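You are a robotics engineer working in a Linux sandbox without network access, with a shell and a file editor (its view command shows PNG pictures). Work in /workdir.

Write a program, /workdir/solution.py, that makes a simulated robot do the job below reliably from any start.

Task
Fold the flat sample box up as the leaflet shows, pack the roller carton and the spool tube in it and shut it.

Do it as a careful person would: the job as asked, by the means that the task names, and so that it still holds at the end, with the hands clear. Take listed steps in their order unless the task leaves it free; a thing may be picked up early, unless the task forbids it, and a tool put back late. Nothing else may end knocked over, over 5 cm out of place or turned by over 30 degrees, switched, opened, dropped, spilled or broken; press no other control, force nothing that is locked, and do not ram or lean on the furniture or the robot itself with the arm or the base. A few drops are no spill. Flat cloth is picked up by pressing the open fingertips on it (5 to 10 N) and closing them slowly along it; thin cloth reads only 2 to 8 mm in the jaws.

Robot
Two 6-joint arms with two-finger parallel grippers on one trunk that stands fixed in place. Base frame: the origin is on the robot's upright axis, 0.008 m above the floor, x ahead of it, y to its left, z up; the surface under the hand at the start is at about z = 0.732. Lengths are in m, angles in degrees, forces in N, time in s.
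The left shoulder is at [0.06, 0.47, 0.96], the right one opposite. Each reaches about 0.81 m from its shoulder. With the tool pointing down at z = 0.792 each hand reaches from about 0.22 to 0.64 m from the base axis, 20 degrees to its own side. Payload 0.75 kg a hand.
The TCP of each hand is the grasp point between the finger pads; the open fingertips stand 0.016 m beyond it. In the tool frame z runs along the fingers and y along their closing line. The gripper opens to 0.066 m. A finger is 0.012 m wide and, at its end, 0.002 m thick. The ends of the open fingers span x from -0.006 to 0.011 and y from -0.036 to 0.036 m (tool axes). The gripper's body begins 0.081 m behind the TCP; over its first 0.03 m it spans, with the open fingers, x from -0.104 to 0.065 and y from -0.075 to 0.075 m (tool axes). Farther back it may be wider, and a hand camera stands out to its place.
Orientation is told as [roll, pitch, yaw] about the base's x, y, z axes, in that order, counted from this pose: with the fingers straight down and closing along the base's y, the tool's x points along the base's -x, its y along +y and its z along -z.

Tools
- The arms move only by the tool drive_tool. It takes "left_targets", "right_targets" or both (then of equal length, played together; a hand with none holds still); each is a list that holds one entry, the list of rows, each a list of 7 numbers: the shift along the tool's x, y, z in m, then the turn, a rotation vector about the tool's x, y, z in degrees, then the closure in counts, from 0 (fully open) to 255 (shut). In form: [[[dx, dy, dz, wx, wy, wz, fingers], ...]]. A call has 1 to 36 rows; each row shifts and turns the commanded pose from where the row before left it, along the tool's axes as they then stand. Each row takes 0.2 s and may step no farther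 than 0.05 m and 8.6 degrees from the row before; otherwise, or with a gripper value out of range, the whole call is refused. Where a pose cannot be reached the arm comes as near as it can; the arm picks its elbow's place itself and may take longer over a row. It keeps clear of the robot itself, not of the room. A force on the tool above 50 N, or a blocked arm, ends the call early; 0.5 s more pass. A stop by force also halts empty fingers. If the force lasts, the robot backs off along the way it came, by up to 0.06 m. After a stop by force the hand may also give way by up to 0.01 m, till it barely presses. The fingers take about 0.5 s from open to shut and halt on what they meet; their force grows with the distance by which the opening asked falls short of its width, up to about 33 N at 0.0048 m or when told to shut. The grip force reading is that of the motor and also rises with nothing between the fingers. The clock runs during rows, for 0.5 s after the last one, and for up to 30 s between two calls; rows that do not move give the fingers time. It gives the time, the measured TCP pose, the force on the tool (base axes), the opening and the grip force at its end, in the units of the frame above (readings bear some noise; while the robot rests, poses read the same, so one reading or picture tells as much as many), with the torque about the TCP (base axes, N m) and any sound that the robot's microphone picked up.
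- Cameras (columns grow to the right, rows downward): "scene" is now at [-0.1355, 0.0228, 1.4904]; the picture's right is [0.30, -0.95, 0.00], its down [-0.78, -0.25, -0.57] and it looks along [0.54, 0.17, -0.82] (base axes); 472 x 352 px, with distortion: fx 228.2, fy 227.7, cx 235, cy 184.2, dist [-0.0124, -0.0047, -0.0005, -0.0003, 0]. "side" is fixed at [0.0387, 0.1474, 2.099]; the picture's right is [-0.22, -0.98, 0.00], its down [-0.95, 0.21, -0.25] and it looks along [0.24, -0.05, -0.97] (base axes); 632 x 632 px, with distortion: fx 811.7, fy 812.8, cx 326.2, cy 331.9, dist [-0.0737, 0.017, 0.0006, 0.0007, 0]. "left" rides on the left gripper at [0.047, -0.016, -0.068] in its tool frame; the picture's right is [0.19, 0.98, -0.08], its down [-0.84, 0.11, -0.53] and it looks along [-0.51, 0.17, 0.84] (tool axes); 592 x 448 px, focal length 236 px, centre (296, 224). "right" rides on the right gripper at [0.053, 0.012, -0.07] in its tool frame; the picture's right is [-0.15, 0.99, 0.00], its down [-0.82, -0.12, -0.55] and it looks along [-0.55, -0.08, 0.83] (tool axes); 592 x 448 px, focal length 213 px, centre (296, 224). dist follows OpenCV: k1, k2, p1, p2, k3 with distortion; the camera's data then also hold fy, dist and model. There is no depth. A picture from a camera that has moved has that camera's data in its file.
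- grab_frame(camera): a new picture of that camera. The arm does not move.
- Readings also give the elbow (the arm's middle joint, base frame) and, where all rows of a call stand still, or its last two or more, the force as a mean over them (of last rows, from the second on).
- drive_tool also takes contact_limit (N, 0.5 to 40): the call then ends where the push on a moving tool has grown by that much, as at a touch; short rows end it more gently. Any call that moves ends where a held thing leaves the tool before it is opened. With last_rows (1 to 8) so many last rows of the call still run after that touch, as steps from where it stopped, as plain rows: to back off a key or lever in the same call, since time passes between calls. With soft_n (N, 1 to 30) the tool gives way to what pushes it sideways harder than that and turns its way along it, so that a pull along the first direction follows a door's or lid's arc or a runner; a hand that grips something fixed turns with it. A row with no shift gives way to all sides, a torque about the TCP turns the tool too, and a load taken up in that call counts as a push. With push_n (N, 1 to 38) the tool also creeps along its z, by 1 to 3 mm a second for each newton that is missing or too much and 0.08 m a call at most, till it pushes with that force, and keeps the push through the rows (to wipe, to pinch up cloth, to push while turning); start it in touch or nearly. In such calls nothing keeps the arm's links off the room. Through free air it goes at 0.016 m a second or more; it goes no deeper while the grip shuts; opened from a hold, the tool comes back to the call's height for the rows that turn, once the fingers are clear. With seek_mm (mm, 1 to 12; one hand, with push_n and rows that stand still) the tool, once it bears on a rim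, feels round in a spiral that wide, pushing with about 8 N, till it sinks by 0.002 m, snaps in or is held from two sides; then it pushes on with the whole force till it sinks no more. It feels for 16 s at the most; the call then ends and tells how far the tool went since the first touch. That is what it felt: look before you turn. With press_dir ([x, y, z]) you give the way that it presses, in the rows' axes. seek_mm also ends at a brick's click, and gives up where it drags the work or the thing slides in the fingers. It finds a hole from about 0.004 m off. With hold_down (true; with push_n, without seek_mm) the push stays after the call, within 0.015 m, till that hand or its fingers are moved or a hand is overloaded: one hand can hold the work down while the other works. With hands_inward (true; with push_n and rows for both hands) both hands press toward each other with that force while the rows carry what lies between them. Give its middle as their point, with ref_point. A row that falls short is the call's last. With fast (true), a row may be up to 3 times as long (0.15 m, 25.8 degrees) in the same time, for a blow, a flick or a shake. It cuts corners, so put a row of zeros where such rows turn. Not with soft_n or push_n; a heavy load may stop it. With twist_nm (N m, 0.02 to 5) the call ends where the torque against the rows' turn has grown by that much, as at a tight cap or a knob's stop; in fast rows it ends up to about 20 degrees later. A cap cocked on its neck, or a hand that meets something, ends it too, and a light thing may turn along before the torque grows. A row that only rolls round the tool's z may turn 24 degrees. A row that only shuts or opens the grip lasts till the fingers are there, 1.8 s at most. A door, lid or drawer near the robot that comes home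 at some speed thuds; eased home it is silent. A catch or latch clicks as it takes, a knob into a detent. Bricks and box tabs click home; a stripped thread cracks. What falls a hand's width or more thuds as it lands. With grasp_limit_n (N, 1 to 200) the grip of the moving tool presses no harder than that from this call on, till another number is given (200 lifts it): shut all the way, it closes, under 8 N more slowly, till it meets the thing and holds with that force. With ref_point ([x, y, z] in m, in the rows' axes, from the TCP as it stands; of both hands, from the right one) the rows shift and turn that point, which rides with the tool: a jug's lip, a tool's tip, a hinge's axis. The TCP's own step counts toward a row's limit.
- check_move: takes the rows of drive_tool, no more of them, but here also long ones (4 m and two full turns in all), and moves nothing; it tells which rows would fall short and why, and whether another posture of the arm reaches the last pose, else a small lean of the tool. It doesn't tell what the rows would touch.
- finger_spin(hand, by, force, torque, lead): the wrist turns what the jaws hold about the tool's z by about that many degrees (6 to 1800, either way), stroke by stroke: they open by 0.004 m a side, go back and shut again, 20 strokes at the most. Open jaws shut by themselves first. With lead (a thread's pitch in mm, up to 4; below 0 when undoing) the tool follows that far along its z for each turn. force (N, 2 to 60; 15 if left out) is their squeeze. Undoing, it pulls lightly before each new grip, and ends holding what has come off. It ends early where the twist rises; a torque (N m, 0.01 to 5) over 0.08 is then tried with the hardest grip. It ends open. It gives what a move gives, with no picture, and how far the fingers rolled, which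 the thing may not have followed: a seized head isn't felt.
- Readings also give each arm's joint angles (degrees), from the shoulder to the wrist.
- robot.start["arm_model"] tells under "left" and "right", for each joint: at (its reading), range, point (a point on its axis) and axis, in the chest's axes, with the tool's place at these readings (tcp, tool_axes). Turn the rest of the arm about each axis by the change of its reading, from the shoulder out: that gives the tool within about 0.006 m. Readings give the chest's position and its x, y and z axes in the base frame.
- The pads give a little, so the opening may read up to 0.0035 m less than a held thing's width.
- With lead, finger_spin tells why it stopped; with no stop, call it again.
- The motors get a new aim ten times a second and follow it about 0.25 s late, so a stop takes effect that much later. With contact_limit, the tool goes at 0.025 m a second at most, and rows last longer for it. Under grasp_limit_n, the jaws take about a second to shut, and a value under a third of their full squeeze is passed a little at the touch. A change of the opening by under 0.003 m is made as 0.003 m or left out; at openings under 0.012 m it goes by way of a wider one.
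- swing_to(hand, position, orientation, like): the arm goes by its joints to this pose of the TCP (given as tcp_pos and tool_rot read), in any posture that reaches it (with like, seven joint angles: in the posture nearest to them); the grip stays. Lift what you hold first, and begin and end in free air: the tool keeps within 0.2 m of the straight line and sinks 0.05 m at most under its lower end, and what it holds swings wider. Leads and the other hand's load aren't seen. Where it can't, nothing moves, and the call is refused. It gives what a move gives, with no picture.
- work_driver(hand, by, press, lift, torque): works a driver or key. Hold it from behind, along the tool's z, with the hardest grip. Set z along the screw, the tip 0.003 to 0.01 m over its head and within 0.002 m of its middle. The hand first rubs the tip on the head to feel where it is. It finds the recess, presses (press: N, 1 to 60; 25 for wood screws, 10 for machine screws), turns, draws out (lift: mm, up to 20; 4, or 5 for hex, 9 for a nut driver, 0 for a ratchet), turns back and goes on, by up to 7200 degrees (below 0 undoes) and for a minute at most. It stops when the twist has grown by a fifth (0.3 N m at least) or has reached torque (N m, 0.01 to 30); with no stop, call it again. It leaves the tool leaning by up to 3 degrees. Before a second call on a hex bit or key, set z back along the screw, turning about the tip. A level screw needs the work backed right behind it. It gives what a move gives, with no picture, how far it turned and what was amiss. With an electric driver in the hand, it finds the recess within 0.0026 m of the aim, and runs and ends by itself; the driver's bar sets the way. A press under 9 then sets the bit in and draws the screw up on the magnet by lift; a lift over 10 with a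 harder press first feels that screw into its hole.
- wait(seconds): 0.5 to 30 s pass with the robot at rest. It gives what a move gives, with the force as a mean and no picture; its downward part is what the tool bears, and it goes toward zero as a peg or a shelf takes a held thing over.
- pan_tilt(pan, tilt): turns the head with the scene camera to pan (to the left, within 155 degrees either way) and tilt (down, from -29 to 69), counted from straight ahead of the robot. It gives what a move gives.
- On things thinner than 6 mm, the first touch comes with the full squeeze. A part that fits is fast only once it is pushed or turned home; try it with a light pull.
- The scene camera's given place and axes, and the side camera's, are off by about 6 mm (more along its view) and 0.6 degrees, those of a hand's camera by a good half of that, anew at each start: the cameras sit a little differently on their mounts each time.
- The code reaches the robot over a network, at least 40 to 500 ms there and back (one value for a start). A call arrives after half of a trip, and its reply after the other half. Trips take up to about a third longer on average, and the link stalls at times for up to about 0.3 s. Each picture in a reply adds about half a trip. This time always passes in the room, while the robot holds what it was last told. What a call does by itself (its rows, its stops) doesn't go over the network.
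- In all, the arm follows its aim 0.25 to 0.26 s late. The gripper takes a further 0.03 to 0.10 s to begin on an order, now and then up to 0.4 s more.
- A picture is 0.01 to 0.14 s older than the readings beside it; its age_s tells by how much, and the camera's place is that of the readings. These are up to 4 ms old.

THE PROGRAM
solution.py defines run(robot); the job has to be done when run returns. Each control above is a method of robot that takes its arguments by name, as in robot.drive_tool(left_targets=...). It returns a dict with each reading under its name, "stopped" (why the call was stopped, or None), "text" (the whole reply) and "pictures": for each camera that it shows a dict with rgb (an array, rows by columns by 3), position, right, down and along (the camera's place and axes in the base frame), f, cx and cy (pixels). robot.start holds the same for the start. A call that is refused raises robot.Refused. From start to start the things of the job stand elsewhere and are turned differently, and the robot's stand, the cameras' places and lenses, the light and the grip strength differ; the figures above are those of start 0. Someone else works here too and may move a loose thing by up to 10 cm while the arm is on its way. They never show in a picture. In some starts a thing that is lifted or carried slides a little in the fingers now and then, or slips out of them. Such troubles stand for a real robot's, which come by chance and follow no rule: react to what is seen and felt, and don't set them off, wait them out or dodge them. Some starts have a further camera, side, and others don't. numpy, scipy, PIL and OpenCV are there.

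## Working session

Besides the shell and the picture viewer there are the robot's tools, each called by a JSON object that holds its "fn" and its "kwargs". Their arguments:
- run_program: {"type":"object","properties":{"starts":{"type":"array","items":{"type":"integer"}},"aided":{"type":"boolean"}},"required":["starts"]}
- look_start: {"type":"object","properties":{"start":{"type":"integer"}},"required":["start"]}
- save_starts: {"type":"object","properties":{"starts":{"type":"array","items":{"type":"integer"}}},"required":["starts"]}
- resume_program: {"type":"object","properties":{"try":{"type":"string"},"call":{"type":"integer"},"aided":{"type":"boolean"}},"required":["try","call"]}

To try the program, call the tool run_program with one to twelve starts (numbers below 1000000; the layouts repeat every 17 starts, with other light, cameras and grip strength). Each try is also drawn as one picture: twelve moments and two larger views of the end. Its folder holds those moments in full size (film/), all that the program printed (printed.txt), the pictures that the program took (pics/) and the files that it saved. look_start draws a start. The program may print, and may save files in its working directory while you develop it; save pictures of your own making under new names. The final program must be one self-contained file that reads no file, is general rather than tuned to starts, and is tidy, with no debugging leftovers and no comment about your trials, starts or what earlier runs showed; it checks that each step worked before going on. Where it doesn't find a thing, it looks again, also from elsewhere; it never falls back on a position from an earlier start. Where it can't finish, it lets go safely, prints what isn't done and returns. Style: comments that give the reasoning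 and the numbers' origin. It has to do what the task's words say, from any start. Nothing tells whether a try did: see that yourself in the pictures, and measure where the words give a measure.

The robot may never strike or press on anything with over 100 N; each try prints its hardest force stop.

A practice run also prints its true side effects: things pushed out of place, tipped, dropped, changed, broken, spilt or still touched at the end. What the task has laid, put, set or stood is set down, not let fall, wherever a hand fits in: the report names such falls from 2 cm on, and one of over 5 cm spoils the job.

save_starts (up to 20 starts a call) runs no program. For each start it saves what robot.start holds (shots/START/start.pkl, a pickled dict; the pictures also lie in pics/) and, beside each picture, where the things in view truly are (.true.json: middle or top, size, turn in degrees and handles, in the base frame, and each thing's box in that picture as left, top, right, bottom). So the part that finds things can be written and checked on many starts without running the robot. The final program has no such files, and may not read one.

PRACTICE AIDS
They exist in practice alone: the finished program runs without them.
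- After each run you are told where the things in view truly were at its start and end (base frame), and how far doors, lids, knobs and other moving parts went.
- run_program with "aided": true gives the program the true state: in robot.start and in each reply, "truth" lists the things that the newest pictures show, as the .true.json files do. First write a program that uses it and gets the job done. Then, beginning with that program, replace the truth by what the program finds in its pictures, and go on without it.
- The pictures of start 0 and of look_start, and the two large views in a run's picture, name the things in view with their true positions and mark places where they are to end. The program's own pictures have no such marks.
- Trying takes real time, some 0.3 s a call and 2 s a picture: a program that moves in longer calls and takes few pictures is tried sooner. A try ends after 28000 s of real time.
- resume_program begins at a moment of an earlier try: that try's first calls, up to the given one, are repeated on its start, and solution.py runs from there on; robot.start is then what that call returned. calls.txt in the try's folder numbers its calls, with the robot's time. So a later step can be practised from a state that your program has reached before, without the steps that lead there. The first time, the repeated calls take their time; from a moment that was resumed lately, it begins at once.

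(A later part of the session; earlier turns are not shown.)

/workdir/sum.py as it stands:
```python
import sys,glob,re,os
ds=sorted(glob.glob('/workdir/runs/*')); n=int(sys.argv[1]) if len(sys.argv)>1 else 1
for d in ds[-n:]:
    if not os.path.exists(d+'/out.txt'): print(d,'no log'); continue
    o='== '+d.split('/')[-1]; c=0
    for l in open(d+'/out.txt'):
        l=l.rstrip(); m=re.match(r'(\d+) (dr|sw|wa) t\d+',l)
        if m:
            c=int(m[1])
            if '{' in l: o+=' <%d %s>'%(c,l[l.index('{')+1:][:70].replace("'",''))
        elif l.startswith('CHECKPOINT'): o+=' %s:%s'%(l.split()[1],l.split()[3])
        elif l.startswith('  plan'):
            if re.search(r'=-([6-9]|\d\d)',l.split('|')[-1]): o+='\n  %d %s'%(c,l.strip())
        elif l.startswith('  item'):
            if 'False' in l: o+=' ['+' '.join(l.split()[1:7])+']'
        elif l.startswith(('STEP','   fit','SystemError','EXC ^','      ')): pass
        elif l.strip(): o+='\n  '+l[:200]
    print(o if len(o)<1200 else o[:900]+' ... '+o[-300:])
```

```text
truly, parts that move: flat sample box right back ear turns from 90 (shut) to 0 (open) degrees: 0 at the start, 0 to 145 on the way, 89.5 at the end; flat sample box right side turns from 90 (shut) to 0 (open) degrees: 0 at the start, 0 to 128.7 on the way, 89.4 at the end; flat sample box back wall turns from 90 (shut) to 0 (open) degrees: -0 at the start, -1.3 to 90.6 on the way, 89.3 at the end; flat sample box right lid wing turns from 90 (shut) to 0 (open) degrees: 0 at the start, 0 to 125.2 on the way, 87.7 at the end; flat sample box lid turns from 90 (shut) to 0 (open) degrees: 0 at the start, -1.1 to 91.5 on the way, 91.5 at the end; flat sample box right front ear turns from 90 (shut) to 0 (open) degrees: -0 at the start, -0 to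 145.1 on the way, 89.6 at the end; flat sample box front wall turns from 90 (shut) to 0 (open) degrees: -0 at the start, -0.5 to 91.5 on the way, 89.4 at the end; flat sample box left back ear turns from 90 (shut) to 0 (open) degrees: 0 at the start, -0.9 to 145.8 on the way, 89.5 at the end
DONE

start 76: the program ran to its end; ended at 1274 s after 485 calls; force stops 0; side effects: none; picture: runs/075_start76/film.png
truly, at the start (base frame, m): flat sample box middle [0.4, -0.109, 0.75], turned -169.0 degrees; roller carton middle [0.566, 0.138, 0.759], turned 32.0 degrees; flat sample box inside top [0.4, -0.111, 0.752], turned -169.0 degrees; spool tube middle [0.325, 0.176, 0.76], turned 152.0 degrees; flat sample box back wall middle [0.419, -0.206, 0.75], turned to -0.0 degrees (shut 90.0, open 0.0); flat sample box right back ear middle [0.311, -0.227, 0.75], turned to 0.0 degrees (shut 90.0, open 0.0); flat sample box right side middle [0.292, -0.131, 0.75], turned to 0.0 degrees (shut 90.0, open 0.0); flat sample box lid middle [0.437, -0.297, 0.75], turned to 0.0 degrees (shut 90.0, open 0.0); flat sample box right lid wing middle [0.339, -0.319, 0.75], turned to 0.0 degrees (shut 90.0, open 0.0); flat sample box left back ear middle [0.527, -0.184, 0.75], turned to 0.0 degrees (shut 90.0, open 0.0); flat sample box left side middle [0.509, -0.088, 0.75], turned to 0.0 degrees (shut 90.0, open 0.0); flat sample box front wall middle [0.381, -0.013, 0.75], turned to -0.0 degrees (shut 90.0, open 0.0); flat sample box right front ear middle [0.272, -0.033, 0.75], turned to -0.0 degrees (shut 90.0, open 0.0); flat sample box left lid wing middle [0.536, -0.281, 0.75], turned to 0.0 degrees (shut 90.0, open 0.0); flat sample box wall top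 middle [0.376, 0.014, 0.75], turned to -0.0 degrees (shut 90.0, open 0.0); flat sample box lid flap middle [0.454, -0.384, 0.75], turned to 0.0 degrees (shut 90.0, open 0.0)
truly, at the end (base frame, m): flat sample box middle [0.363, 0.009, 0.75], turned 167.0 degrees; roller carton middle [0.354, -0.02, 0.762], turned -12.0 degrees; flat sample box inside top [0.362, 0.007, 0.752], turned 167.0 degrees; spool tube middle [0.364, 0.034, 0.763], turned -13.0 degrees; flat sample box right back ear middle [0.288, -0.047, 0.775], turned to 89.9 degrees (shut 90.0, open 0.0); flat sample box back wall middle [0.346, -0.063, 0.775], turned to 90.4 degrees (shut 90.0, open 0.0); flat sample box left back ear middle [0.405, -0.074, 0.774], turned to 89.9 degrees (shut 90.0, open 0.0); flat sample box lid middle [0.362, 0.004, 0.797], turned to 90.5 degrees (shut 90.0, open 0.0); flat sample box right lid wing middle [0.282, 0.026, 0.779], turned to 87.7 degrees (shut 90.0, open 0.0); flat sample box right side middle [0.278, 0.028, 0.775], turned to 89.2 degrees (shut 90.0, open 0.0); flat sample box right front ear middle [0.322, 0.091, 0.775], turned to 89.6 degrees (shut 90.0, open 0.0); flat sample box wall top middle [0.379, 0.078, 0.799], turned to 90.2 degrees (shut 90.0, open 0.0); flat sample box left lid wing middle [0.443, -0.012, 0.779], turned to 87.8 degrees (shut 90.0, open 0.0); flat sample box front wall middle [0.379, 0.081, 0.775], turned to 89.4 degrees (shut 90.0, open 0.0); flat sample box left side middle [0.447, -0.011, 0.775], turned to 90.0 degrees (shut 90.0, open 0.0); flat sample box inner wall middle [0.378, 0.074, 0.775], turned to 89.0 degrees (shut 90.0, open 0.0)
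truly, parts that move: flat sample box back wall turns from 90 (shut) to 0 (open) degrees: -0 at the start, -1.3 to 90.6 on the way, 90.4 at the end; flat sample box right back ear turns from 90 (shut) to 0 (open) degrees: 0 at the start, 0 to 144.4 on the way, 89.9 at the end; flat sample box right side turns from 90 (shut) to 0 (open) degrees: 0 at the start, 0 to 120.8 on the way, 89.2 at the end; flat sample box lid turns from 90 (shut) to 0 (open) degrees: 0 at the start, -0.7 to 90.5 on the way, 90.5 at the end; flat sample box right lid wing turns from 90 (shut) to 0 (open) degrees: 0 at the start, 0 to 124.7 on the way, 87.7 at the end; flat sample box left back ear turns from 90 (shut) to 0 (open) degrees: 0 at the start, -1.1 to 145.7 on the way, 89.9 at the end; flat sample box left side turns from 90 (shut) to 0 (open) degrees: 0 at the start, 0 to 125.6 on the way, 90 at the end; flat sample box front wall turns from 90 (shut) to 0 (open) degrees: -0 at the start, -0.3 to 91.5 on the way, 89.4 at the end
DONE

start 77: the program ran to its end; ended at 1367 s after 460 calls; force stops 0; side effects: none; picture: runs/075_start77/film.png
truly, at the start (base frame, m): flat sample box middle [0.461, -0.133, 0.743], turned 167.0 degrees; roller carton middle [0.554, 0.09, 0.752], turned -32.0 degrees; flat sample box inside top [0.46, -0.134, 0.745], turned 167.0 degrees; spool tube middle [0.265, -0.004, 0.753], turned 107.0 degrees; flat sample box right front ear middle [0.375, -0.011, 0.743], turned to -0.0 degrees (shut 90.0, open 0.0); flat sample box right back ear middle [0.332, -0.204, 0.743], turned to 0.0 degrees (shut 90.0, open 0.0); flat sample box right side middle [0.353, -0.108, 0.743], turned to 0.0 degrees (shut 90.0, open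 0.0); flat sample box inner wall middle [0.494, 0.016, 0.743], turned to 0.0 degrees (shut 90.0, open 0.0); flat sample box wall top middle [0.488, -0.01, 0.743], turned to -0.0 degrees (shut 90.0, open 0.0); flat sample box front wall middle [0.482, -0.037, 0.743], turned to -0.0 degrees (shut 90.0, open 0.0); flat sample box right lid wing middle [0.32, -0.3, 0.743], turned to 0.0 degrees (shut 90.0, open 0.0); flat sample box back wall middle [0.439, -0.228, 0.743], turned to -0.0 degrees (shut 90.0, open 0.0); flat sample box lid middle [0.419, -0.319, 0.743], turned to 0.0 degrees (shut 90.0, open 0.0); flat sample box left front ear middle [0.591, -0.059, 0.743], turned to -0.0 degrees (shut 90.0, open 0.0); flat sample box left back ear middle [0.547, -0.252, 0.743], turned to 0.0 degrees (shut 90.0, open 0.0); flat sample box lid flap middle [0.399, -0.405, 0.743], turned to 0.0 degrees (shut 90.0, open 0.0)
truly, at the end (base frame, m): flat sample box middle [0.369, 0.024, 0.743], turned 166.0 degrees; roller carton middle [0.358, -0.01, 0.755], turned 166.0 degrees; spool tube middle [0.377, 0.044, 0.756], turned 166.0 degrees; flat sample box right back ear middle [0.293, -0.03, 0.767], turned to 89.6 degrees (shut 90.0, open 0.0); flat sample box back wall middle [0.35, -0.048, 0.767], turned to 89.8 degrees (shut 90.0, open 0.0); flat sample box left back ear middle [0.409, -0.06, 0.767], turned to 89.6 degrees (shut 90.0, open 0.0); flat sample box lid middle [0.367, 0.019, 0.788], turned to 92.9 degrees (shut 90.0, open 0.0); flat sample box right lid wing middle [0.288, 0.041, 0.77], turned to 87.8 degrees (shut 90.0, open 0.0); flat sample box right side middle [0.285, 0.045, 0.767], turned to 89.5 degrees (shut 90.0, open 0.0); flat sample box wall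 top middle [0.386, 0.092, 0.791], turned to 89.7 degrees (shut 90.0, open 0.0); flat sample box front wall middle [0.387, 0.096, 0.767], turned to 89.4 degrees (shut 90.0, open 0.0); flat sample box left lid wing middle [0.448, 0.0, 0.77], turned to 87.8 degrees (shut 90.0, open 0.0); flat sample box inner wall middle [0.385, 0.089, 0.768], turned to 89.5 degrees (shut 90.0, open 0.0)
truly, parts that move: flat sample box right front ear turns from 90 (shut) to 0 (open) degrees: -0 at the start, -0 to 145 on the way, 89.6 at the end; flat sample box right back ear turns from 90 (shut) to 0 (open) degrees: 0 at the start, 0 to 144.3 on the way, 89.6 at the end; flat sample box right side turns from 90 (shut) to 0 (open) degrees: 0 at the start, 0 to 124.2 on the way, 89.5 at the end; flat sample box inner wall turns from 90 (shut) to 0 (open) degrees: 0 at the start, 0 to 112 on the way, 89.5 at the end; flat sample box wall top turns from 90 (shut) to 0 (open) degrees: -0 at the start, -0.1 to 97.8 on the way, 89.7 at the end; flat sample box front wall turns from 90 (shut) to 0 (open) degrees: -0 at the start, -1.6 to 91.3 on the way, 89.4 at the end; flat sample box right lid wing turns from 90 (shut) to 0 (open) degrees: 0 at the start, 0 to 124.3 on the way, 87.8 at the end; flat sample box back wall turns from 90 (shut) to 0 (open) degrees: -0 at the start, -1.3 to 90.6 on the way, 89.8 at the end
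DONE

start 78: the program ran to its end; ended at 1256 s after 460 calls; force stops 0; side effects: none; picture: runs/075_start78/film.png
truly, at the start (base frame, m): flat sample box middle [0.424, -0.06, 0.74], turned 171.0 degrees; roller carton middle [0.442, 0.254, 0.748], turned 38.0 degrees; flat sample box inside top [0.424, -0.062, 0.741], turned 171.0 degrees; spool tube middle [0.319, 0.177, 0.749], turned 81.0 degrees; flat sample box right side middle [0.314, -0.043, 0.74], turned to 0.0 degrees (shut 90.0, open 0.0); flat sample box right back ear middle [0.3, -0.14, 0.74], turned to 0.0 degrees (shut 90.0, open 0.0); flat sample box right front ear middle [0.33, 0.056, 0.74], turned to -0.0 degrees (shut 90.0, open 0.0); flat sample box back wall middle [0.409, -0.157, 0.74], turned to -0.0 degrees (shut 90.0, open 0.0); flat sample box right lid wing middle [0.295, -0.237, 0.74], turned to 0.0 degrees (shut 90.0, open 0.0); flat sample box front wall middle [0.439, 0.037, 0.74], turned to -0.0 degrees (shut 90.0, open 0.0); flat sample box wall top middle [0.443, 0.064, 0.74], turned to -0.0 degrees (shut 90.0, open 0.0); flat sample box lid middle [0.395, -0.249, 0.74], turned to 0.0 degrees (shut 90.0, open 0.0); flat sample box inner wall middle [0.447, 0.091, 0.74], turned to 0.0 degrees (shut 90.0, open 0.0); flat sample box left side middle [0.533, -0.077, 0.74], turned to 0.0 degrees (shut 90.0, open 0.0); flat sample box left back ear middle [0.518, -0.173, 0.74], turned to 0.0 degrees (shut 90.0, open 0.0); flat sample box left front ear middle [0.548, 0.022, 0.74], turned to -0.0 degrees (shut 90.0, open 0.0)
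truly, at the end (base frame, m): flat sample box middle [0.363, 0.014, 0.74], turned 164.0 degrees; roller carton middle [0.349, -0.013, 0.751], turned -17.0 degrees; spool tube middle [0.373, 0.038, 0.752], turned 163.0 degrees; flat sample box back wall middle [0.342, -0.057, 0.764], turned to 89.2 degrees (shut 90.0, open 0.0); flat sample box left back ear middle [0.4, -0.071, 0.764], turned to 89.5 degrees (shut 90.0, open 0.0); flat sample box lid middle [0.361, 0.009, 0.785], turned to 93.5 degrees (shut 90.0, open 0.0); flat sample box right lid wing middle [0.282, 0.034, 0.766], turned to 87.8 degrees (shut 90.0, open 0.0); flat sample box right side middle [0.279, 0.038, 0.764], turned to 89.5 degrees (shut 90.0, open 0.0); flat sample box right front ear middle [0.328, 0.098, 0.764], turned to 89.6 degrees (shut 90.0, open 0.0); flat sample box wall top middle [0.383, 0.082, 0.788], turned to 91.2 degrees (shut 90.0, open 0.0); flat sample box left lid wing middle [0.441, -0.013, 0.766], turned to 87.8 degrees (shut 90.0, open 0.0); flat sample box left side middle [0.446, -0.01, 0.764], turned to 89.9 degrees (shut 90.0, open 0.0); flat sample box front wall middle [0.384, 0.085, 0.764], turned to 89.4 degrees (shut 90.0, open 0.0); flat sample box inner wall middle [0.382, 0.078, 0.764], turned to 87.9 degrees (shut 90.0, open 0.0)
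truly, parts that move: flat sample box right side turns from 90 (shut) to 0 (open) degrees: 0 at the start, 0 to 128.9 on the way, 89.5 at the end; flat sample box right back ear turns from 90 (shut) to 0 (open) degrees: 0 at the start, 0 to 144.8 on the way, 90 at the end; flat sample box right front ear turns from 90 (shut) to 0 (open) degrees: -0 at the start, -0 to 144.1 on the way, 89.6 at the end; flat sample box back wall turns from 90 (shut) to 0 (open) degrees: -0 at the start, -1.5 to 90.6 on the way, 89.2 at the end; flat sample box right lid wing turns from 90 (shut) to 0 (open) degrees: 0 at the start, 0 to 123.9 on the way, 87.8 at the end; flat sample box front wall turns from 90 (shut) to 0 (open) degrees: -0 at the start, -1.5 to 91.5 on the way, 89.4 at the end; flat sample box wall top turns from 90 (shut) to 0 (open) degrees: -0 at the start, -0.2 to 96.6 on the way, 91.2 at the end; flat sample box lid turns from 90 (shut) to 0 (open) degrees: 0 at the start, -1.7 to 93.5 on the way, 93.5 at the end
DONE

start 79: the program ran to its end; ended at 1424 s after 525 calls; force stops 0; side effects: none; picture: runs/075_start79/film.png
truly, at the start (base frame, m): flat sample box middle [0.424, -0.187, 0.741], turned 178.0 degrees; roller carton middle [0.559, 0.043, 0.75], turned -113.0 degrees; flat sample box inside top [0.424, -0.188, 0.743], turned 178.0 degrees; spool tube middle [0.341, 0.074, 0.751], turned -58.0 degrees; flat sample box back wall middle [0.42, -0.285, 0.741], turned to -0.0 degrees (shut 90.0, open 0.0); flat sample box right back ear middle [0.31, -0.28, 0.741], turned to 0.0 degrees (shut 90.0, open 0.0); flat sample box lid middle [0.417, -0.378, 0.741], turned to 0.0 degrees (shut 90.0, open 0.0); flat sample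 box right side middle [0.314, -0.182, 0.741], turned to 0.0 degrees (shut 90.0, open 0.0); flat sample box right lid wing middle [0.317, -0.377, 0.741], turned to 0.0 degrees (shut 90.0, open 0.0); flat sample box left back ear middle [0.531, -0.288, 0.741], turned to 0.0 degrees (shut 90.0, open 0.0); flat sample box left side middle [0.535, -0.191, 0.741], turned to 0.0 degrees (shut 90.0, open 0.0); flat sample box left lid wing middle [0.517, -0.385, 0.741], turned to 0.0 degrees (shut 90.0, open 0.0); flat sample box front wall middle [0.428, -0.088, 0.741], turned to -0.0 degrees (shut 90.0, open 0.0); flat sample box lid flap middle [0.413, -0.466, 0.741], turned to 0.0 degrees (shut 90.0, open 0.0); flat sample box right front ear middle [0.318, -0.082, 0.741], turned to -0.0 degrees (shut 90.0, open 0.0); flat sample box wall top middle [0.429, -0.061, 0.741], turned to -0.0 degrees (shut 90.0, open 0.0)
truly, at the end (base frame, m): flat sample box middle [0.358, 0.014, 0.741], turned 164.0 degrees; roller carton middle [0.341, -0.014, 0.753], turned 164.0 degrees; flat sample box inside top [0.357, 0.013, 0.743], turned 164.0 degrees; spool tube middle [0.366, 0.041, 0.754], turned -16.0 degrees; flat sample box right back ear middle [0.281, -0.037, 0.766], turned to 89.8 degrees (shut 90.0, open 0.0); flat sample box back wall middle [0.337, -0.057, 0.766], turned to 90.3 degrees (shut 90.0, open 0.0); flat sample box left back ear middle [0.396, -0.071, 0.766], turned to 89.8 degrees (shut 90.0, open 0.0); flat sample box lid middle [0.357, 0.01, 0.789], turned to 89.7 degrees (shut 90.0, open 0.0); flat sample box right lid wing middle [0.278, 0.036, 0.771], turned to 87.7 degrees (shut 90.0, open 0.0); flat sample box right side middle [0.275, 0.038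, 0.766], turned to 89.1 degrees (shut 90.0, open 0.0); flat sample box right front ear middle [0.322, 0.098, 0.766], turned to 89.6 degrees (shut 90.0, open 0.0); flat sample box left lid wing middle [0.437, -0.011, 0.771], turned to 87.7 degrees (shut 90.0, open 0.0); flat sample box left side middle [0.441, -0.01, 0.766], turned to 89.1 degrees (shut 90.0, open 0.0); flat sample box wall top middle [0.378, 0.082, 0.789], turned to 89.1 degrees (shut 90.0, open 0.0)
truly, parts that move: flat sample box back wall turns from 90 (shut) to 0 (open) degrees: -0 at the start, -1.2 to 90.6 on the way, 90.3 at the end; flat sample box right back ear turns from 90 (shut) to 0 (open) degrees: 0 at the start, 0 to 144.5 on the way, 89.8 at the end; flat sample box lid turns from 90 (shut) to 0 (open) degrees: 0 at the start, -0.3 to 89.7 on the way, 89.7 at the end; flat sample box right side turns from 90 (shut) to 0 (open) degrees: 0 at the start, 0 to 126.2 on the way, 89.1 at the end; flat sample box right lid wing turns from 90 (shut) to 0 (open) degrees: 0 at the start, 0 to 124.8 on the way, 87.7 at the end; flat sample box left back ear turns from 90 (shut) to 0 (open) degrees: 0 at the start, -0.5 to 144 on the way, 89.8 at the end; flat sample box left side turns from 90 (shut) to 0 (open) degrees: 0 at the start, 0 to 129.3 on the way, 89.1 at the end; flat sample box left lid wing turns from 90 (shut) to 0 (open) degrees: 0 at the start, 0 to 124.9 on the way, 87.7 at the end
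DONE

start 80: the program ran to its end; ended at 1202 s after 473 calls; force stops 0; side effects: none; picture: runs/075_start80/film.png
truly, at the start (base frame, m): flat sample box middle [0.304, -0.056, 0.746], turned -166.0 degrees; roller carton middle [0.398, 0.208, 0.754], turned -25.0 degrees; flat sample box inside top [0.304, -0.058, 0.747], turned -166.0 degrees; spool tube middle [0.542, 0.172, 0.755], turned 75.0 degrees; flat sample box back wall middle [0.327, -0.151, 0.746], turned to -0.0 degrees (shut 90.0, open 0.0); flat sample box left side middle [0.412, -0.03, 0.746], turned to 0.0 degrees (shut 90.0, open 0.0); flat sample box left back ear middle [0.435, -0.125, 0.746], turned to 0.0 degrees (shut 90.0, open 0.0); flat sample box front wall middle [0.281, 0.039, 0.746], turned to -0.0 degrees (shut 90.0, open 0.0); flat sample box right side middle [0.197, -0.082, 0.746], turned to 0.0 degrees (shut 90.0, open 0.0); flat sample box right back ear middle [0.22, -0.177, 0.746], turned to 0.0 degrees (shut 90.0, open 0.0); flat sample box left front ear middle [0.388, 0.067, 0.746], turned to -0.0 degrees (shut 90.0, open 0.0); flat sample box wall top middle [0.274, 0.066, 0.746], turned to -0.0 degrees (shut 90.0, open 0.0); flat sample box lid middle [0.35, -0.242, 0.746], turned to 0.0 degrees (shut 90.0, open 0.0); flat sample box inner wall middle [0.268, 0.092, 0.746], turned to 0.0 degrees (shut 90.0, open 0.0); flat sample box right front ear middle [0.173, 0.015, 0.746], turned to -0.0 degrees (shut 90.0, open 0.0); flat sample box left lid wing middle [0.448, -0.221, 0.746], turned to 0.0 degrees (shut 90.0, open 0.0)
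truly, at the end (base frame, m): flat sample box middle [0.352, 0.009, 0.746], turned 162.0 degrees; roller carton middle [0.34, -0.024, 0.757], turned -18.0 degrees; flat sample box inside top [0.351, 0.007, 0.747], turned 162.0 degrees; spool tube middle [0.361, 0.03, 0.758], turned -17.0 degrees; flat sample box right back ear middle [0.273, -0.04, 0.77], turned to 89.7 degrees (shut 90.0, open 0.0); flat sample box back wall middle [0.329, -0.061, 0.77], turned to 90.2 degrees (shut 90.0, open 0.0); flat sample box left back ear middle [0.386, -0.077, 0.77], turned to 89.7 degrees (shut 90.0, open 0.0); flat sample box lid middle [0.35, 0.005, 0.793], turned to 90.4 degrees (shut 90.0, open 0.0); flat sample box right lid wing middle [0.272, 0.033, 0.775], turned to 87.7 degrees (shut 90.0, open 0.0); flat sample box right side middle [0.269, 0.036, 0.77], turned to 89.2 degrees (shut 90.0, open 0.0); flat sample box right front ear middle [0.319, 0.094, 0.77], turned to 89.6 degrees (shut 90.0, open 0.0); flat sample box left lid wing middle [0.43, -0.019, 0.775], turned to 87.7 degrees (shut 90.0, open 0.0); flat sample box left side middle [0.434, -0.018, 0.77], turned to 89.2 degrees (shut 90.0, open 0.0); flat sample box wall top middle [0.374, 0.077, 0.794], turned to 89.1 degrees (shut 90.0, open 0.0)
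truly, parts that move: flat sample box back wall turns from 90 (shut) to 0 (open) degrees: -0 at the start, -1.2 to 90.5 on the way, 90.2 at the end; flat sample box left side turns from 90 (shut) to 0 (open) degrees: 0 at the start, 0 to 129.5 on the way, 89.2 at the end; flat sample box left back ear turns from 90 (shut) to 0 (open) degrees: 0 at the start, 0 to 144 on the way, 89.7 at the end; flat sample box front wall turns from 90 (shut) to 0 (open) degrees: -0 at the start, -1 to 90.9 on the way, 89.4 at the end; flat sample box right side turns from 90 (shut) to 0 (open) degrees: 0 at the start, 0 to 127.9 on the way, 89.2 at the end; flat sample box right back ear turns from 90 (shut) to 0 (open) degrees: 0 at the start, 0 to 144.9 on the way, 89.7 at the end; flat sample box left front ear turns from 90 (shut) to 0 (open) degrees: -0 at the start, -0.8 to 144.1 on the way, 89.6 at the end; flat sample box wall top turns from 90 (shut) to 0 (open) degrees: -0 at the start, -0.1 to 98 on the way, 89.1 at the end
DONE

start 81: the program ran to its end; ended at 1365 s after 465 calls; force stops 0; side effects: none; picture: runs/075_start81/film.png
truly, at the start (base frame, m): flat sample box middle [0.42, -0.037, 0.735], turned 148.0 degrees; roller carton middle [0.435, 0.181, 0.744], turned 43.0 degrees; flat sample box inside top [0.419, -0.038, 0.737], turned 148.0 degrees; spool tube middle [0.6, 0.228, 0.745], turned 26.0 degrees; flat sample box right side middle [0.326, 0.022, 0.735], turned to 0.0 degrees (shut 90.0, open 0.0); flat sample box right back ear middle [0.274, -0.061, 0.735], turned to 0.0 degrees (shut 90.0, open 0.0); flat sample box back wall middle [0.367, -0.12, 0.735], turned to -0.0 degrees (shut 90.0, open 0.0); flat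 sample box front wall middle [0.472, 0.047, 0.735], turned to -0.0 degrees (shut 90.0, open 0.0); flat sample box right front ear middle [0.379, 0.107, 0.735], turned to -0.0 degrees (shut 90.0, open 0.0); flat sample box right lid wing middle [0.231, -0.148, 0.735], turned to 0.0 degrees (shut 90.0, open 0.0); flat sample box lid middle [0.318, -0.199, 0.735], turned to 0.0 degrees (shut 90.0, open 0.0); flat sample box left side middle [0.513, -0.095, 0.735], turned to 0.0 degrees (shut 90.0, open 0.0); flat sample box left back ear middle [0.461, -0.178, 0.735], turned to 0.0 degrees (shut 90.0, open 0.0); flat sample box wall top middle [0.486, 0.07, 0.735], turned to -0.0 degrees (shut 90.0, open 0.0); flat sample box inner wall middle [0.501, 0.093, 0.735], turned to 0.0 degrees (shut 90.0, open 0.0); flat sample box left lid wing middle [0.401, -0.254, 0.735], turned to 0.0 degrees (shut 90.0, open 0.0)
truly, at the end (base frame, m): flat sample box middle [0.365, 0.006, 0.735], turned 166.0 degrees; roller carton middle [0.354, -0.023, 0.747], turned -14.0 degrees; flat sample box inside top [0.364, 0.004, 0.737], turned 166.0 degrees; spool tube middle [0.37, 0.03, 0.748], turned -14.0 degrees; flat sample box right back ear middle [0.289, -0.048, 0.759], turned to 89.7 degrees (shut 90.0, open 0.0); flat sample box back wall middle [0.347, -0.066, 0.759], turned to 90.2 degrees (shut 90.0, open 0.0); flat sample box left back ear middle [0.405, -0.077, 0.759], turned to 89.7 degrees (shut 90.0, open 0.0); flat sample box lid middle [0.364, 0.001, 0.783], turned to 89.8 degrees (shut 90.0, open 0.0); flat sample box right lid wing middle [0.284, 0.024, 0.765], turned to 87.7 degrees (shut 90.0, open 0.0); flat sample box right side middle [0.28, 0.027, 0.759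], turned to 89.2 degrees (shut 90.0, open 0.0); flat sample box right front ear middle [0.326, 0.089, 0.76], turned to 89.6 degrees (shut 90.0, open 0.0); flat sample box left lid wing middle [0.444, -0.016, 0.765], turned to 87.7 degrees (shut 90.0, open 0.0); flat sample box left side middle [0.449, -0.015, 0.759], turned to 89.6 degrees (shut 90.0, open 0.0); flat sample box wall top middle [0.382, 0.075, 0.783], turned to 90.3 degrees (shut 90.0, open 0.0)
truly, parts that move: flat sample box right side turns from 90 (shut) to 0 (open) degrees: 0 at the start, 0 to 127.9 on the way, 89.2 at the end; flat sample box right back ear turns from 90 (shut) to 0 (open) degrees: 0 at the start, 0 to 145 on the way, 89.7 at the end; flat sample box back wall turns from 90 (shut) to 0 (open) degrees: -0 at the start, -1.2 to 90.6 on the way, 90.2 at the end; flat sample box front wall turns from 90 (shut) to 0 (open) degrees: -0 at the start, -0.4 to 91.4 on the way, 89.4 at the end; flat sample box right front ear turns from 90 (shut) to 0 (open) degrees: -0 at the start, -0 to 144.4 on the way, 89.6 at the end; flat sample box right lid wing turns from 90 (shut) to 0 (open) degrees: 0 at the start, -0.2 to 124.8 on the way, 87.7 at the end; flat sample box lid turns from 90 (shut) to 0 (open) degrees: 0 at the start, -0.5 to 89.8 on the way, 89.8 at the end; flat sample box left side turns from 90 (shut) to 0 (open) degrees: 0 at the start, 0 to 128.8 on the way, 89.6 at the end
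DONE

start 82: the program ran to its end; ended at 1251 s after 457 calls; force stops 0; side effects: none; picture: runs/075_start82/film.png
truly, at the start (base frame, m): flat sample box middle [0.321, 0.046, 0.736], turned -170.0 degrees; roller carton middle [0.463, 0.329, 0.744], turned 140.0 degrees; flat sample box inside top [0.322, 0.044, 0.737], turned -170.0 degrees; spool tube middle [0.254, 0.284, 0.745], turned -157.0 degrees; flat sample box back wall middle [0.339, -0.051, 0.736], turned to -0.0 degrees (shut 90.0, open 0.0); flat sample box left back ear middle [0.448, -0.03, 0.736], turned to 0.0 degrees (shut 90.0, open 0.0); flat sample box lid middle [0.356, -0.142, 0.736], turned to 0.0 degrees (shut 90.0, open 0.0); flat sample box right back ear middle [0.23, -0.07, 0.736], turned to 0.0 degrees (shut 90.0, open 0.0); flat sample box left side middle [0.43, 0.066, 0.736], turned to 0.0 degrees (shut 90.0, open 0.0); flat sample box left lid wing middle [0.455, -0.127, 0.736], turned to 0.0 degrees (shut 90.0, open 0.0); flat sample box right side middle [0.212, 0.026, 0.736], turned to 0.0 degrees (shut 90.0, open 0.0); flat sample box right lid wing middle [0.258, -0.163, 0.736], turned to 0.0 degrees (shut 90.0, open 0.0); flat sample box front wall middle [0.303, 0.143, 0.736], turned to -0.0 degrees (shut 90.0, open 0.0); flat sample box lid flap middle [0.372, -0.229, 0.736], turned to 0.0 degrees (shut 90.0, open 0.0); flat sample box left front ear middle [0.412, 0.164, 0.736], turned to -0.0 degrees (shut 90.0, open 0.0); flat sample box wall top middle [0.298, 0.169, 0.736], turned to -0.0 degrees (shut 90.0, open 0.0)
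truly, at the end (base frame, m): flat sample box middle [0.361, 0.013, 0.736], turned 162.0 degrees; roller carton middle [0.349, -0.017, 0.747], turned -18.0 degrees; flat sample box inside top [0.36, 0.011, 0.737], turned 162.0 degrees; spool tube middle [0.361, 0.038, 0.748], turned 162.0 degrees; flat sample box right back ear middle [0.282, -0.036, 0.76], turned to 89.4 degrees (shut 90.0, open 0.0); flat sample box back wall middle [0.337, -0.059, 0.76], turned to 87.5 degrees (shut 90.0, open 0.0); flat sample box left back ear middle [0.395, -0.073, 0.76], turned to 89.4 degrees (shut 90.0, open 0.0); flat sample box lid middle [0.358, 0.006, 0.781], turned to 94.5 degrees (shut 90.0, open 0.0); flat sample box right lid wing middle [0.281, 0.034, 0.763], turned to 87.8 degrees (shut 90.0, open 0.0); flat sample box right side middle [0.278, 0.04, 0.76], turned to 89.5 degrees (shut 90.0, open 0.0); flat sample box right front ear middle [0.328, 0.098, 0.76], turned to 89.6 degrees (shut 90.0, open 0.0); flat sample box left lid wing middle [0.438, -0.017, 0.763], turned to 87.8 degrees (shut 90.0, open 0.0); flat sample box left side middle [0.443, -0.014, 0.76], turned to 89.5 degrees (shut 90.0, open 0.0); flat sample box wall top middle [0.383, 0.08, 0.784], turned to 89.6 degrees (shut 90.0, open 0.0)
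truly, parts that move: flat sample box back wall turns from 90 (shut) to 0 (open) degrees: -0 at the start, -1.5 to 90.6 on the way, 87.5 at the end; flat sample box left back ear turns from 90 (shut) to 0 (open) degrees: 0 at the start, -0.2 to 143.9 on the way, 89.4 at the end; flat sample box lid turns from 90 (shut) to 0 (open) degrees: 0 at the start, -0.3 to 94.5 on the way, 94.5 at the end; flat sample box right back ear turns from 90 (shut) to 0 (open) degrees: 0 at the start, 0 to 144.6 on the way, 89.4 at the end; flat sample box left side turns from 90 (shut) to 0 (open) degrees: 0 at the start, 0 to 129.4 on the way, 89.5 at the end; flat sample box left lid wing turns from 90 (shut) to 0 (open) degrees: 0 at the start, -1.1 to 123.9 on the way, 87.8 at the end; flat sample box right side turns from 90 (shut) to 0 (open) degrees: 0 at the start, 0 to 128.8 on the way, 89.5 at the end; flat sample box right lid wing turns from 90 (shut) to 0 (open) degrees: 0 at the start, -0.1 to 123.5 on the way, 87.8 at the end
DONE

start 83: the program ran to its end; ended at 1252 s after 475 calls; force stops 0; side effects: none; picture: runs/075_start83/film.png
truly, at the start (base frame, m): flat sample box middle [0.48, 0.018, 0.751], turned -177.0 degrees; roller carton middle [0.578, 0.303, 0.759], turned -54.0 degrees; flat sample box inside top [0.48, 0.016, 0.752], turned -177.0 degrees; spool tube middle [0.332, 0.272, 0.76], turned -32.0 degrees; flat sample box right side middle [0.369, 0.012, 0.751], turned to 0.0 degrees (shut 90.0, open 0.0); flat sample box right back ear middle [0.375, -0.086, 0.751], turned to 0.0 degrees (shut 90.0, open 0.0); flat sample box back wall middle [0.485, -0.08, 0.751], turned to -0.0 degrees (shut 90.0, open 0.0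); flat sample box right front ear middle [0.364, 0.112, 0.751], turned to -0.0 degrees (shut 90.0, open 0.0); flat sample box right lid wing middle [0.39, -0.181, 0.751], turned to 0.0 degrees (shut 90.0, open 0.0); flat sample box lid middle [0.49, -0.173, 0.751], turned to 0.0 degrees (shut 90.0, open 0.0); flat sample box front wall middle [0.475, 0.116, 0.751], turned to -0.0 degrees (shut 90.0, open 0.0); flat sample box wall top middle [0.473, 0.143, 0.751], turned to -0.0 degrees (shut 90.0, open 0.0); flat sample box inner wall middle [0.472, 0.17, 0.751], turned to 0.0 degrees (shut 90.0, open 0.0); flat sample box left side middle [0.59, 0.023, 0.751], turned to 0.0 degrees (shut 90.0, open 0.0); flat sample box left back ear middle [0.595, -0.074, 0.751], turned to 0.0 degrees (shut 90.0, open 0.0); flat sample box lid flap middle [0.494, -0.262, 0.751], turned to 0.0 degrees (shut 90.0, open 0.0)
truly, at the end (base frame, m): flat sample box middle [0.361, 0.006, 0.751], turned 163.0 degrees; roller carton middle [0.348, -0.025, 0.762], turned -17.0 degrees; spool tube middle [0.367, 0.03, 0.763], turned -17.0 degrees; flat sample box back wall middle [0.339, -0.065, 0.775], turned to 89.5 degrees (shut 90.0, open 0.0); flat sample box left back ear middle [0.397, -0.079, 0.775], turned to 89.6 degrees (shut 90.0, open 0.0); flat sample box lid middle [0.359, 0.001, 0.798], turned to 90.9 degrees (shut 90.0, open 0.0); flat sample box right lid wing middle [0.281, 0.028, 0.78], turned to 87.7 degrees (shut 90.0, open 0.0); flat sample box right side middle [0.278, 0.031, 0.775], turned to 89.2 degrees (shut 90.0, open 0.0); flat sample box left lid wing middle [0.439, -0.02, 0.78], turned to 87.8 degrees (shut 90.0, open 0.0); flat sample box right front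 ear middle [0.326, 0.091, 0.775], turned to 89.6 degrees (shut 90.0, open 0.0); flat sample box left side middle [0.444, -0.019, 0.775], turned to 89.8 degrees (shut 90.0, open 0.0); flat sample box wall top middle [0.381, 0.074, 0.799], turned to 90.4 degrees (shut 90.0, open 0.0)
truly, parts that move: flat sample box right side turns from 90 (shut) to 0 (open) degrees: 0 at the start, 0 to 128.8 on the way, 89.2 at the end; flat sample box right back ear turns from 90 (shut) to 0 (open) degrees: 0 at the start, 0 to 144.4 on the way, 90.1 at the end; flat sample box back wall turns from 90 (shut) to 0 (open) degrees: -0 at the start, -1.5 to 90.5 on the way, 89.5 at the end; flat sample box right front ear turns from 90 (shut) to 0 (open) degrees: -0 at the start, -0 to 144.8 on the way, 89.6 at the end; flat sample box right lid wing turns from 90 (shut) to 0 (open) degrees: 0 at the start, 0 to 123.6 on the way, 87.7 at the end; flat sample box lid turns from 90 (shut) to 0 (open) degrees: 0 at the start, -0.8 to 90.9 on the way, 90.9 at the end; flat sample box front wall turns from 90 (shut) to 0 (open) degrees: -0 at the start, -0.5 to 91.5 on the way, 89.4 at the end; flat sample box wall top turns from 90 (shut) to 0 (open) degrees: -0 at the start, -0.1 to 97.9 on the way, 90.4 at the end
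DONE
```

```bash
cd /workdir && python3 sum.py 12
```

```text
== 075_start72 1:18 2:43 3:114 4:173 5:206 6:261 7:281 <308 heard: click, click}> 8:320 9:346 10:418 11:437 12:452 13:499
  DONE 0 back=90 lid=90 flap=90 wing+=88 wing-=88 top=90 inner=89
== 075_start73 1:18 2:31 3:106 4:168 5:221 6:249 7:269 <288 heard: click, click}> 8:300 9:326 10:417
  417 plan carry the roller carton right (1, -45, 0, 0, 24) 0 3.142 | reach=-56 wrist=5 card=-23 0s
  426 plan carry the roller carton left (-1, 30, -10, 0, 24) 0 3.142 | reach=5 card=-13 0s 11:460 12:475
  491 plan move the right hand right 0.09 0.08 | leaflet=-11 0s
== 075_start74 1:18
  MISHAP 38 stopped in row 14 (left hand): the held thing left the tool; the commanded pose is now the measured one @ make_room>set_aside>carry>move>drive <39 stopped: "stopped in row 5 (left hand): the force on the tool change> 2:60
  MISHAP 290 a side does not stay up @ first_side>raise_side
  424 plan lever up a side right 32 side+ -1 -50 -20 | deck=-7 1s
  MISHAP 426 there is no room to lever up a side @ first_side>raise_side>lever>arrange>choose
  455 plan lever up a side right 32 side+ -1 -50 -20 | deck=-11 1s
  MISHAP 457 there is no room to lever up a side @ first_side>raise_side>lever>arrange>choose
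  487 plan take a side right 0.3 side+ 1 0 45 | reach=-19 wrist=0 bench=-6 deck=-40 card=-7 4s
  MISHAP 489 there is no room to take a side @ first_side>raise_side>take_side>choose
== 075_start75 1:18 2:31 3:111 4:198 5:231 6:259 7:279 <298 heard: click, click}> 8:309 9:335 10:407
  MISHAP 414 stopped in row 8 (left hand): the held thing left the tool; the commanded pose is now the measured one @ pack>carry>move>drive <415 stopped: "stopped in row 12 (left hand): the force on the tool chang> 11:438 12:453 13:499
  DONE 1 back=89 lid=92 flap=88 wing+=88 wing-=88 top=91 inner=88
== 075_start76 1:18 2:43 3:116 4:176 5:209 6:237 7:257 <287 heard: click, click}> 8:298 9:324 10:398 11:413 12:429 13:479
  DONE 0 back=90 lid=90 flap=90 wing+=88 wing-=88 top=90 inner=89
== 075_start77 1:18 2:43 3:117 4:177 5:210 6:238 7:258 <276 heard: click, click}> 8:287 9:313 10:385 11:400 12:415 13:454
  DONE 0 back=90 lid=93 flap=87 wing+=88 wing-=88 top=90 inner=90
== 075_start78 1:19
    OTHER spool tube 0.7948650268288755 [-177.8 -492.3]
    OTHER spool tube 0.9617926505830846 [-178.4 -466.0] 2:44 3:117 4:177 5:210 6:238 7:258 <276 heard: click, click}> 8:287 9:313 10:385 11:400 12:415 13:454
  DONE 0 back=89 lid=94 flap=86 wing+=88 wing-=88 top=91 inner=88
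== 075_start79 1:18
  29 plan carry the roller carton right (1, -45, -10, -22, 24) 45 0 | reach=-72 wrist=10 8s 2:60 3:133 4:193 5:226 6:281 7:301 <321 heard: click, click}> 8:333 9:359 10:451 11:466 12:481 13:519
  DONE 0 back=90 lid=90 flap=90 wing+=88 wing-=88 top=89 inner=90
== 075_start80 1:18 2:43 3:113 4:177 5:211 6:250 7:270 <289 heard: click, click}> 8:300 9:326 10:398 11:413 12:428 13:467
  DONE 0 back=90 lid=90 flap=90 wing+=88 wing-=88 top=89 inner=90
== 075_start81 1:18 2:31 3:102 4:161 5:194 6:222 7:242 <280 heard: click, click}> 8:291 9:317 10:389 11:404 12:419 13:459
  DONE 0 back=90 lid=90 flap=90 wing+=88 wing-=88 top=90 inner=89
== 075_start82 1:18 2:19 3:91 4:172 5:206 6:234 7:254 <272 heard: click, click}> 8:284 9:310 10:382 11:398 12:413 13:451
  DONE 0 back=88 lid=94 flap=85 wing+=88 wing-=88 top=90 inner=90
== 075_start83 1:18 2:31 3:111 4:179 5:213 6:241 7:261 <281 heard: click, click}> 8:292 9:318 10:400 11:415 12:430 13:469
  DONE 0 back=90 lid=91 flap=89 wing+=88 wing-=88 top=90 inner=89
```

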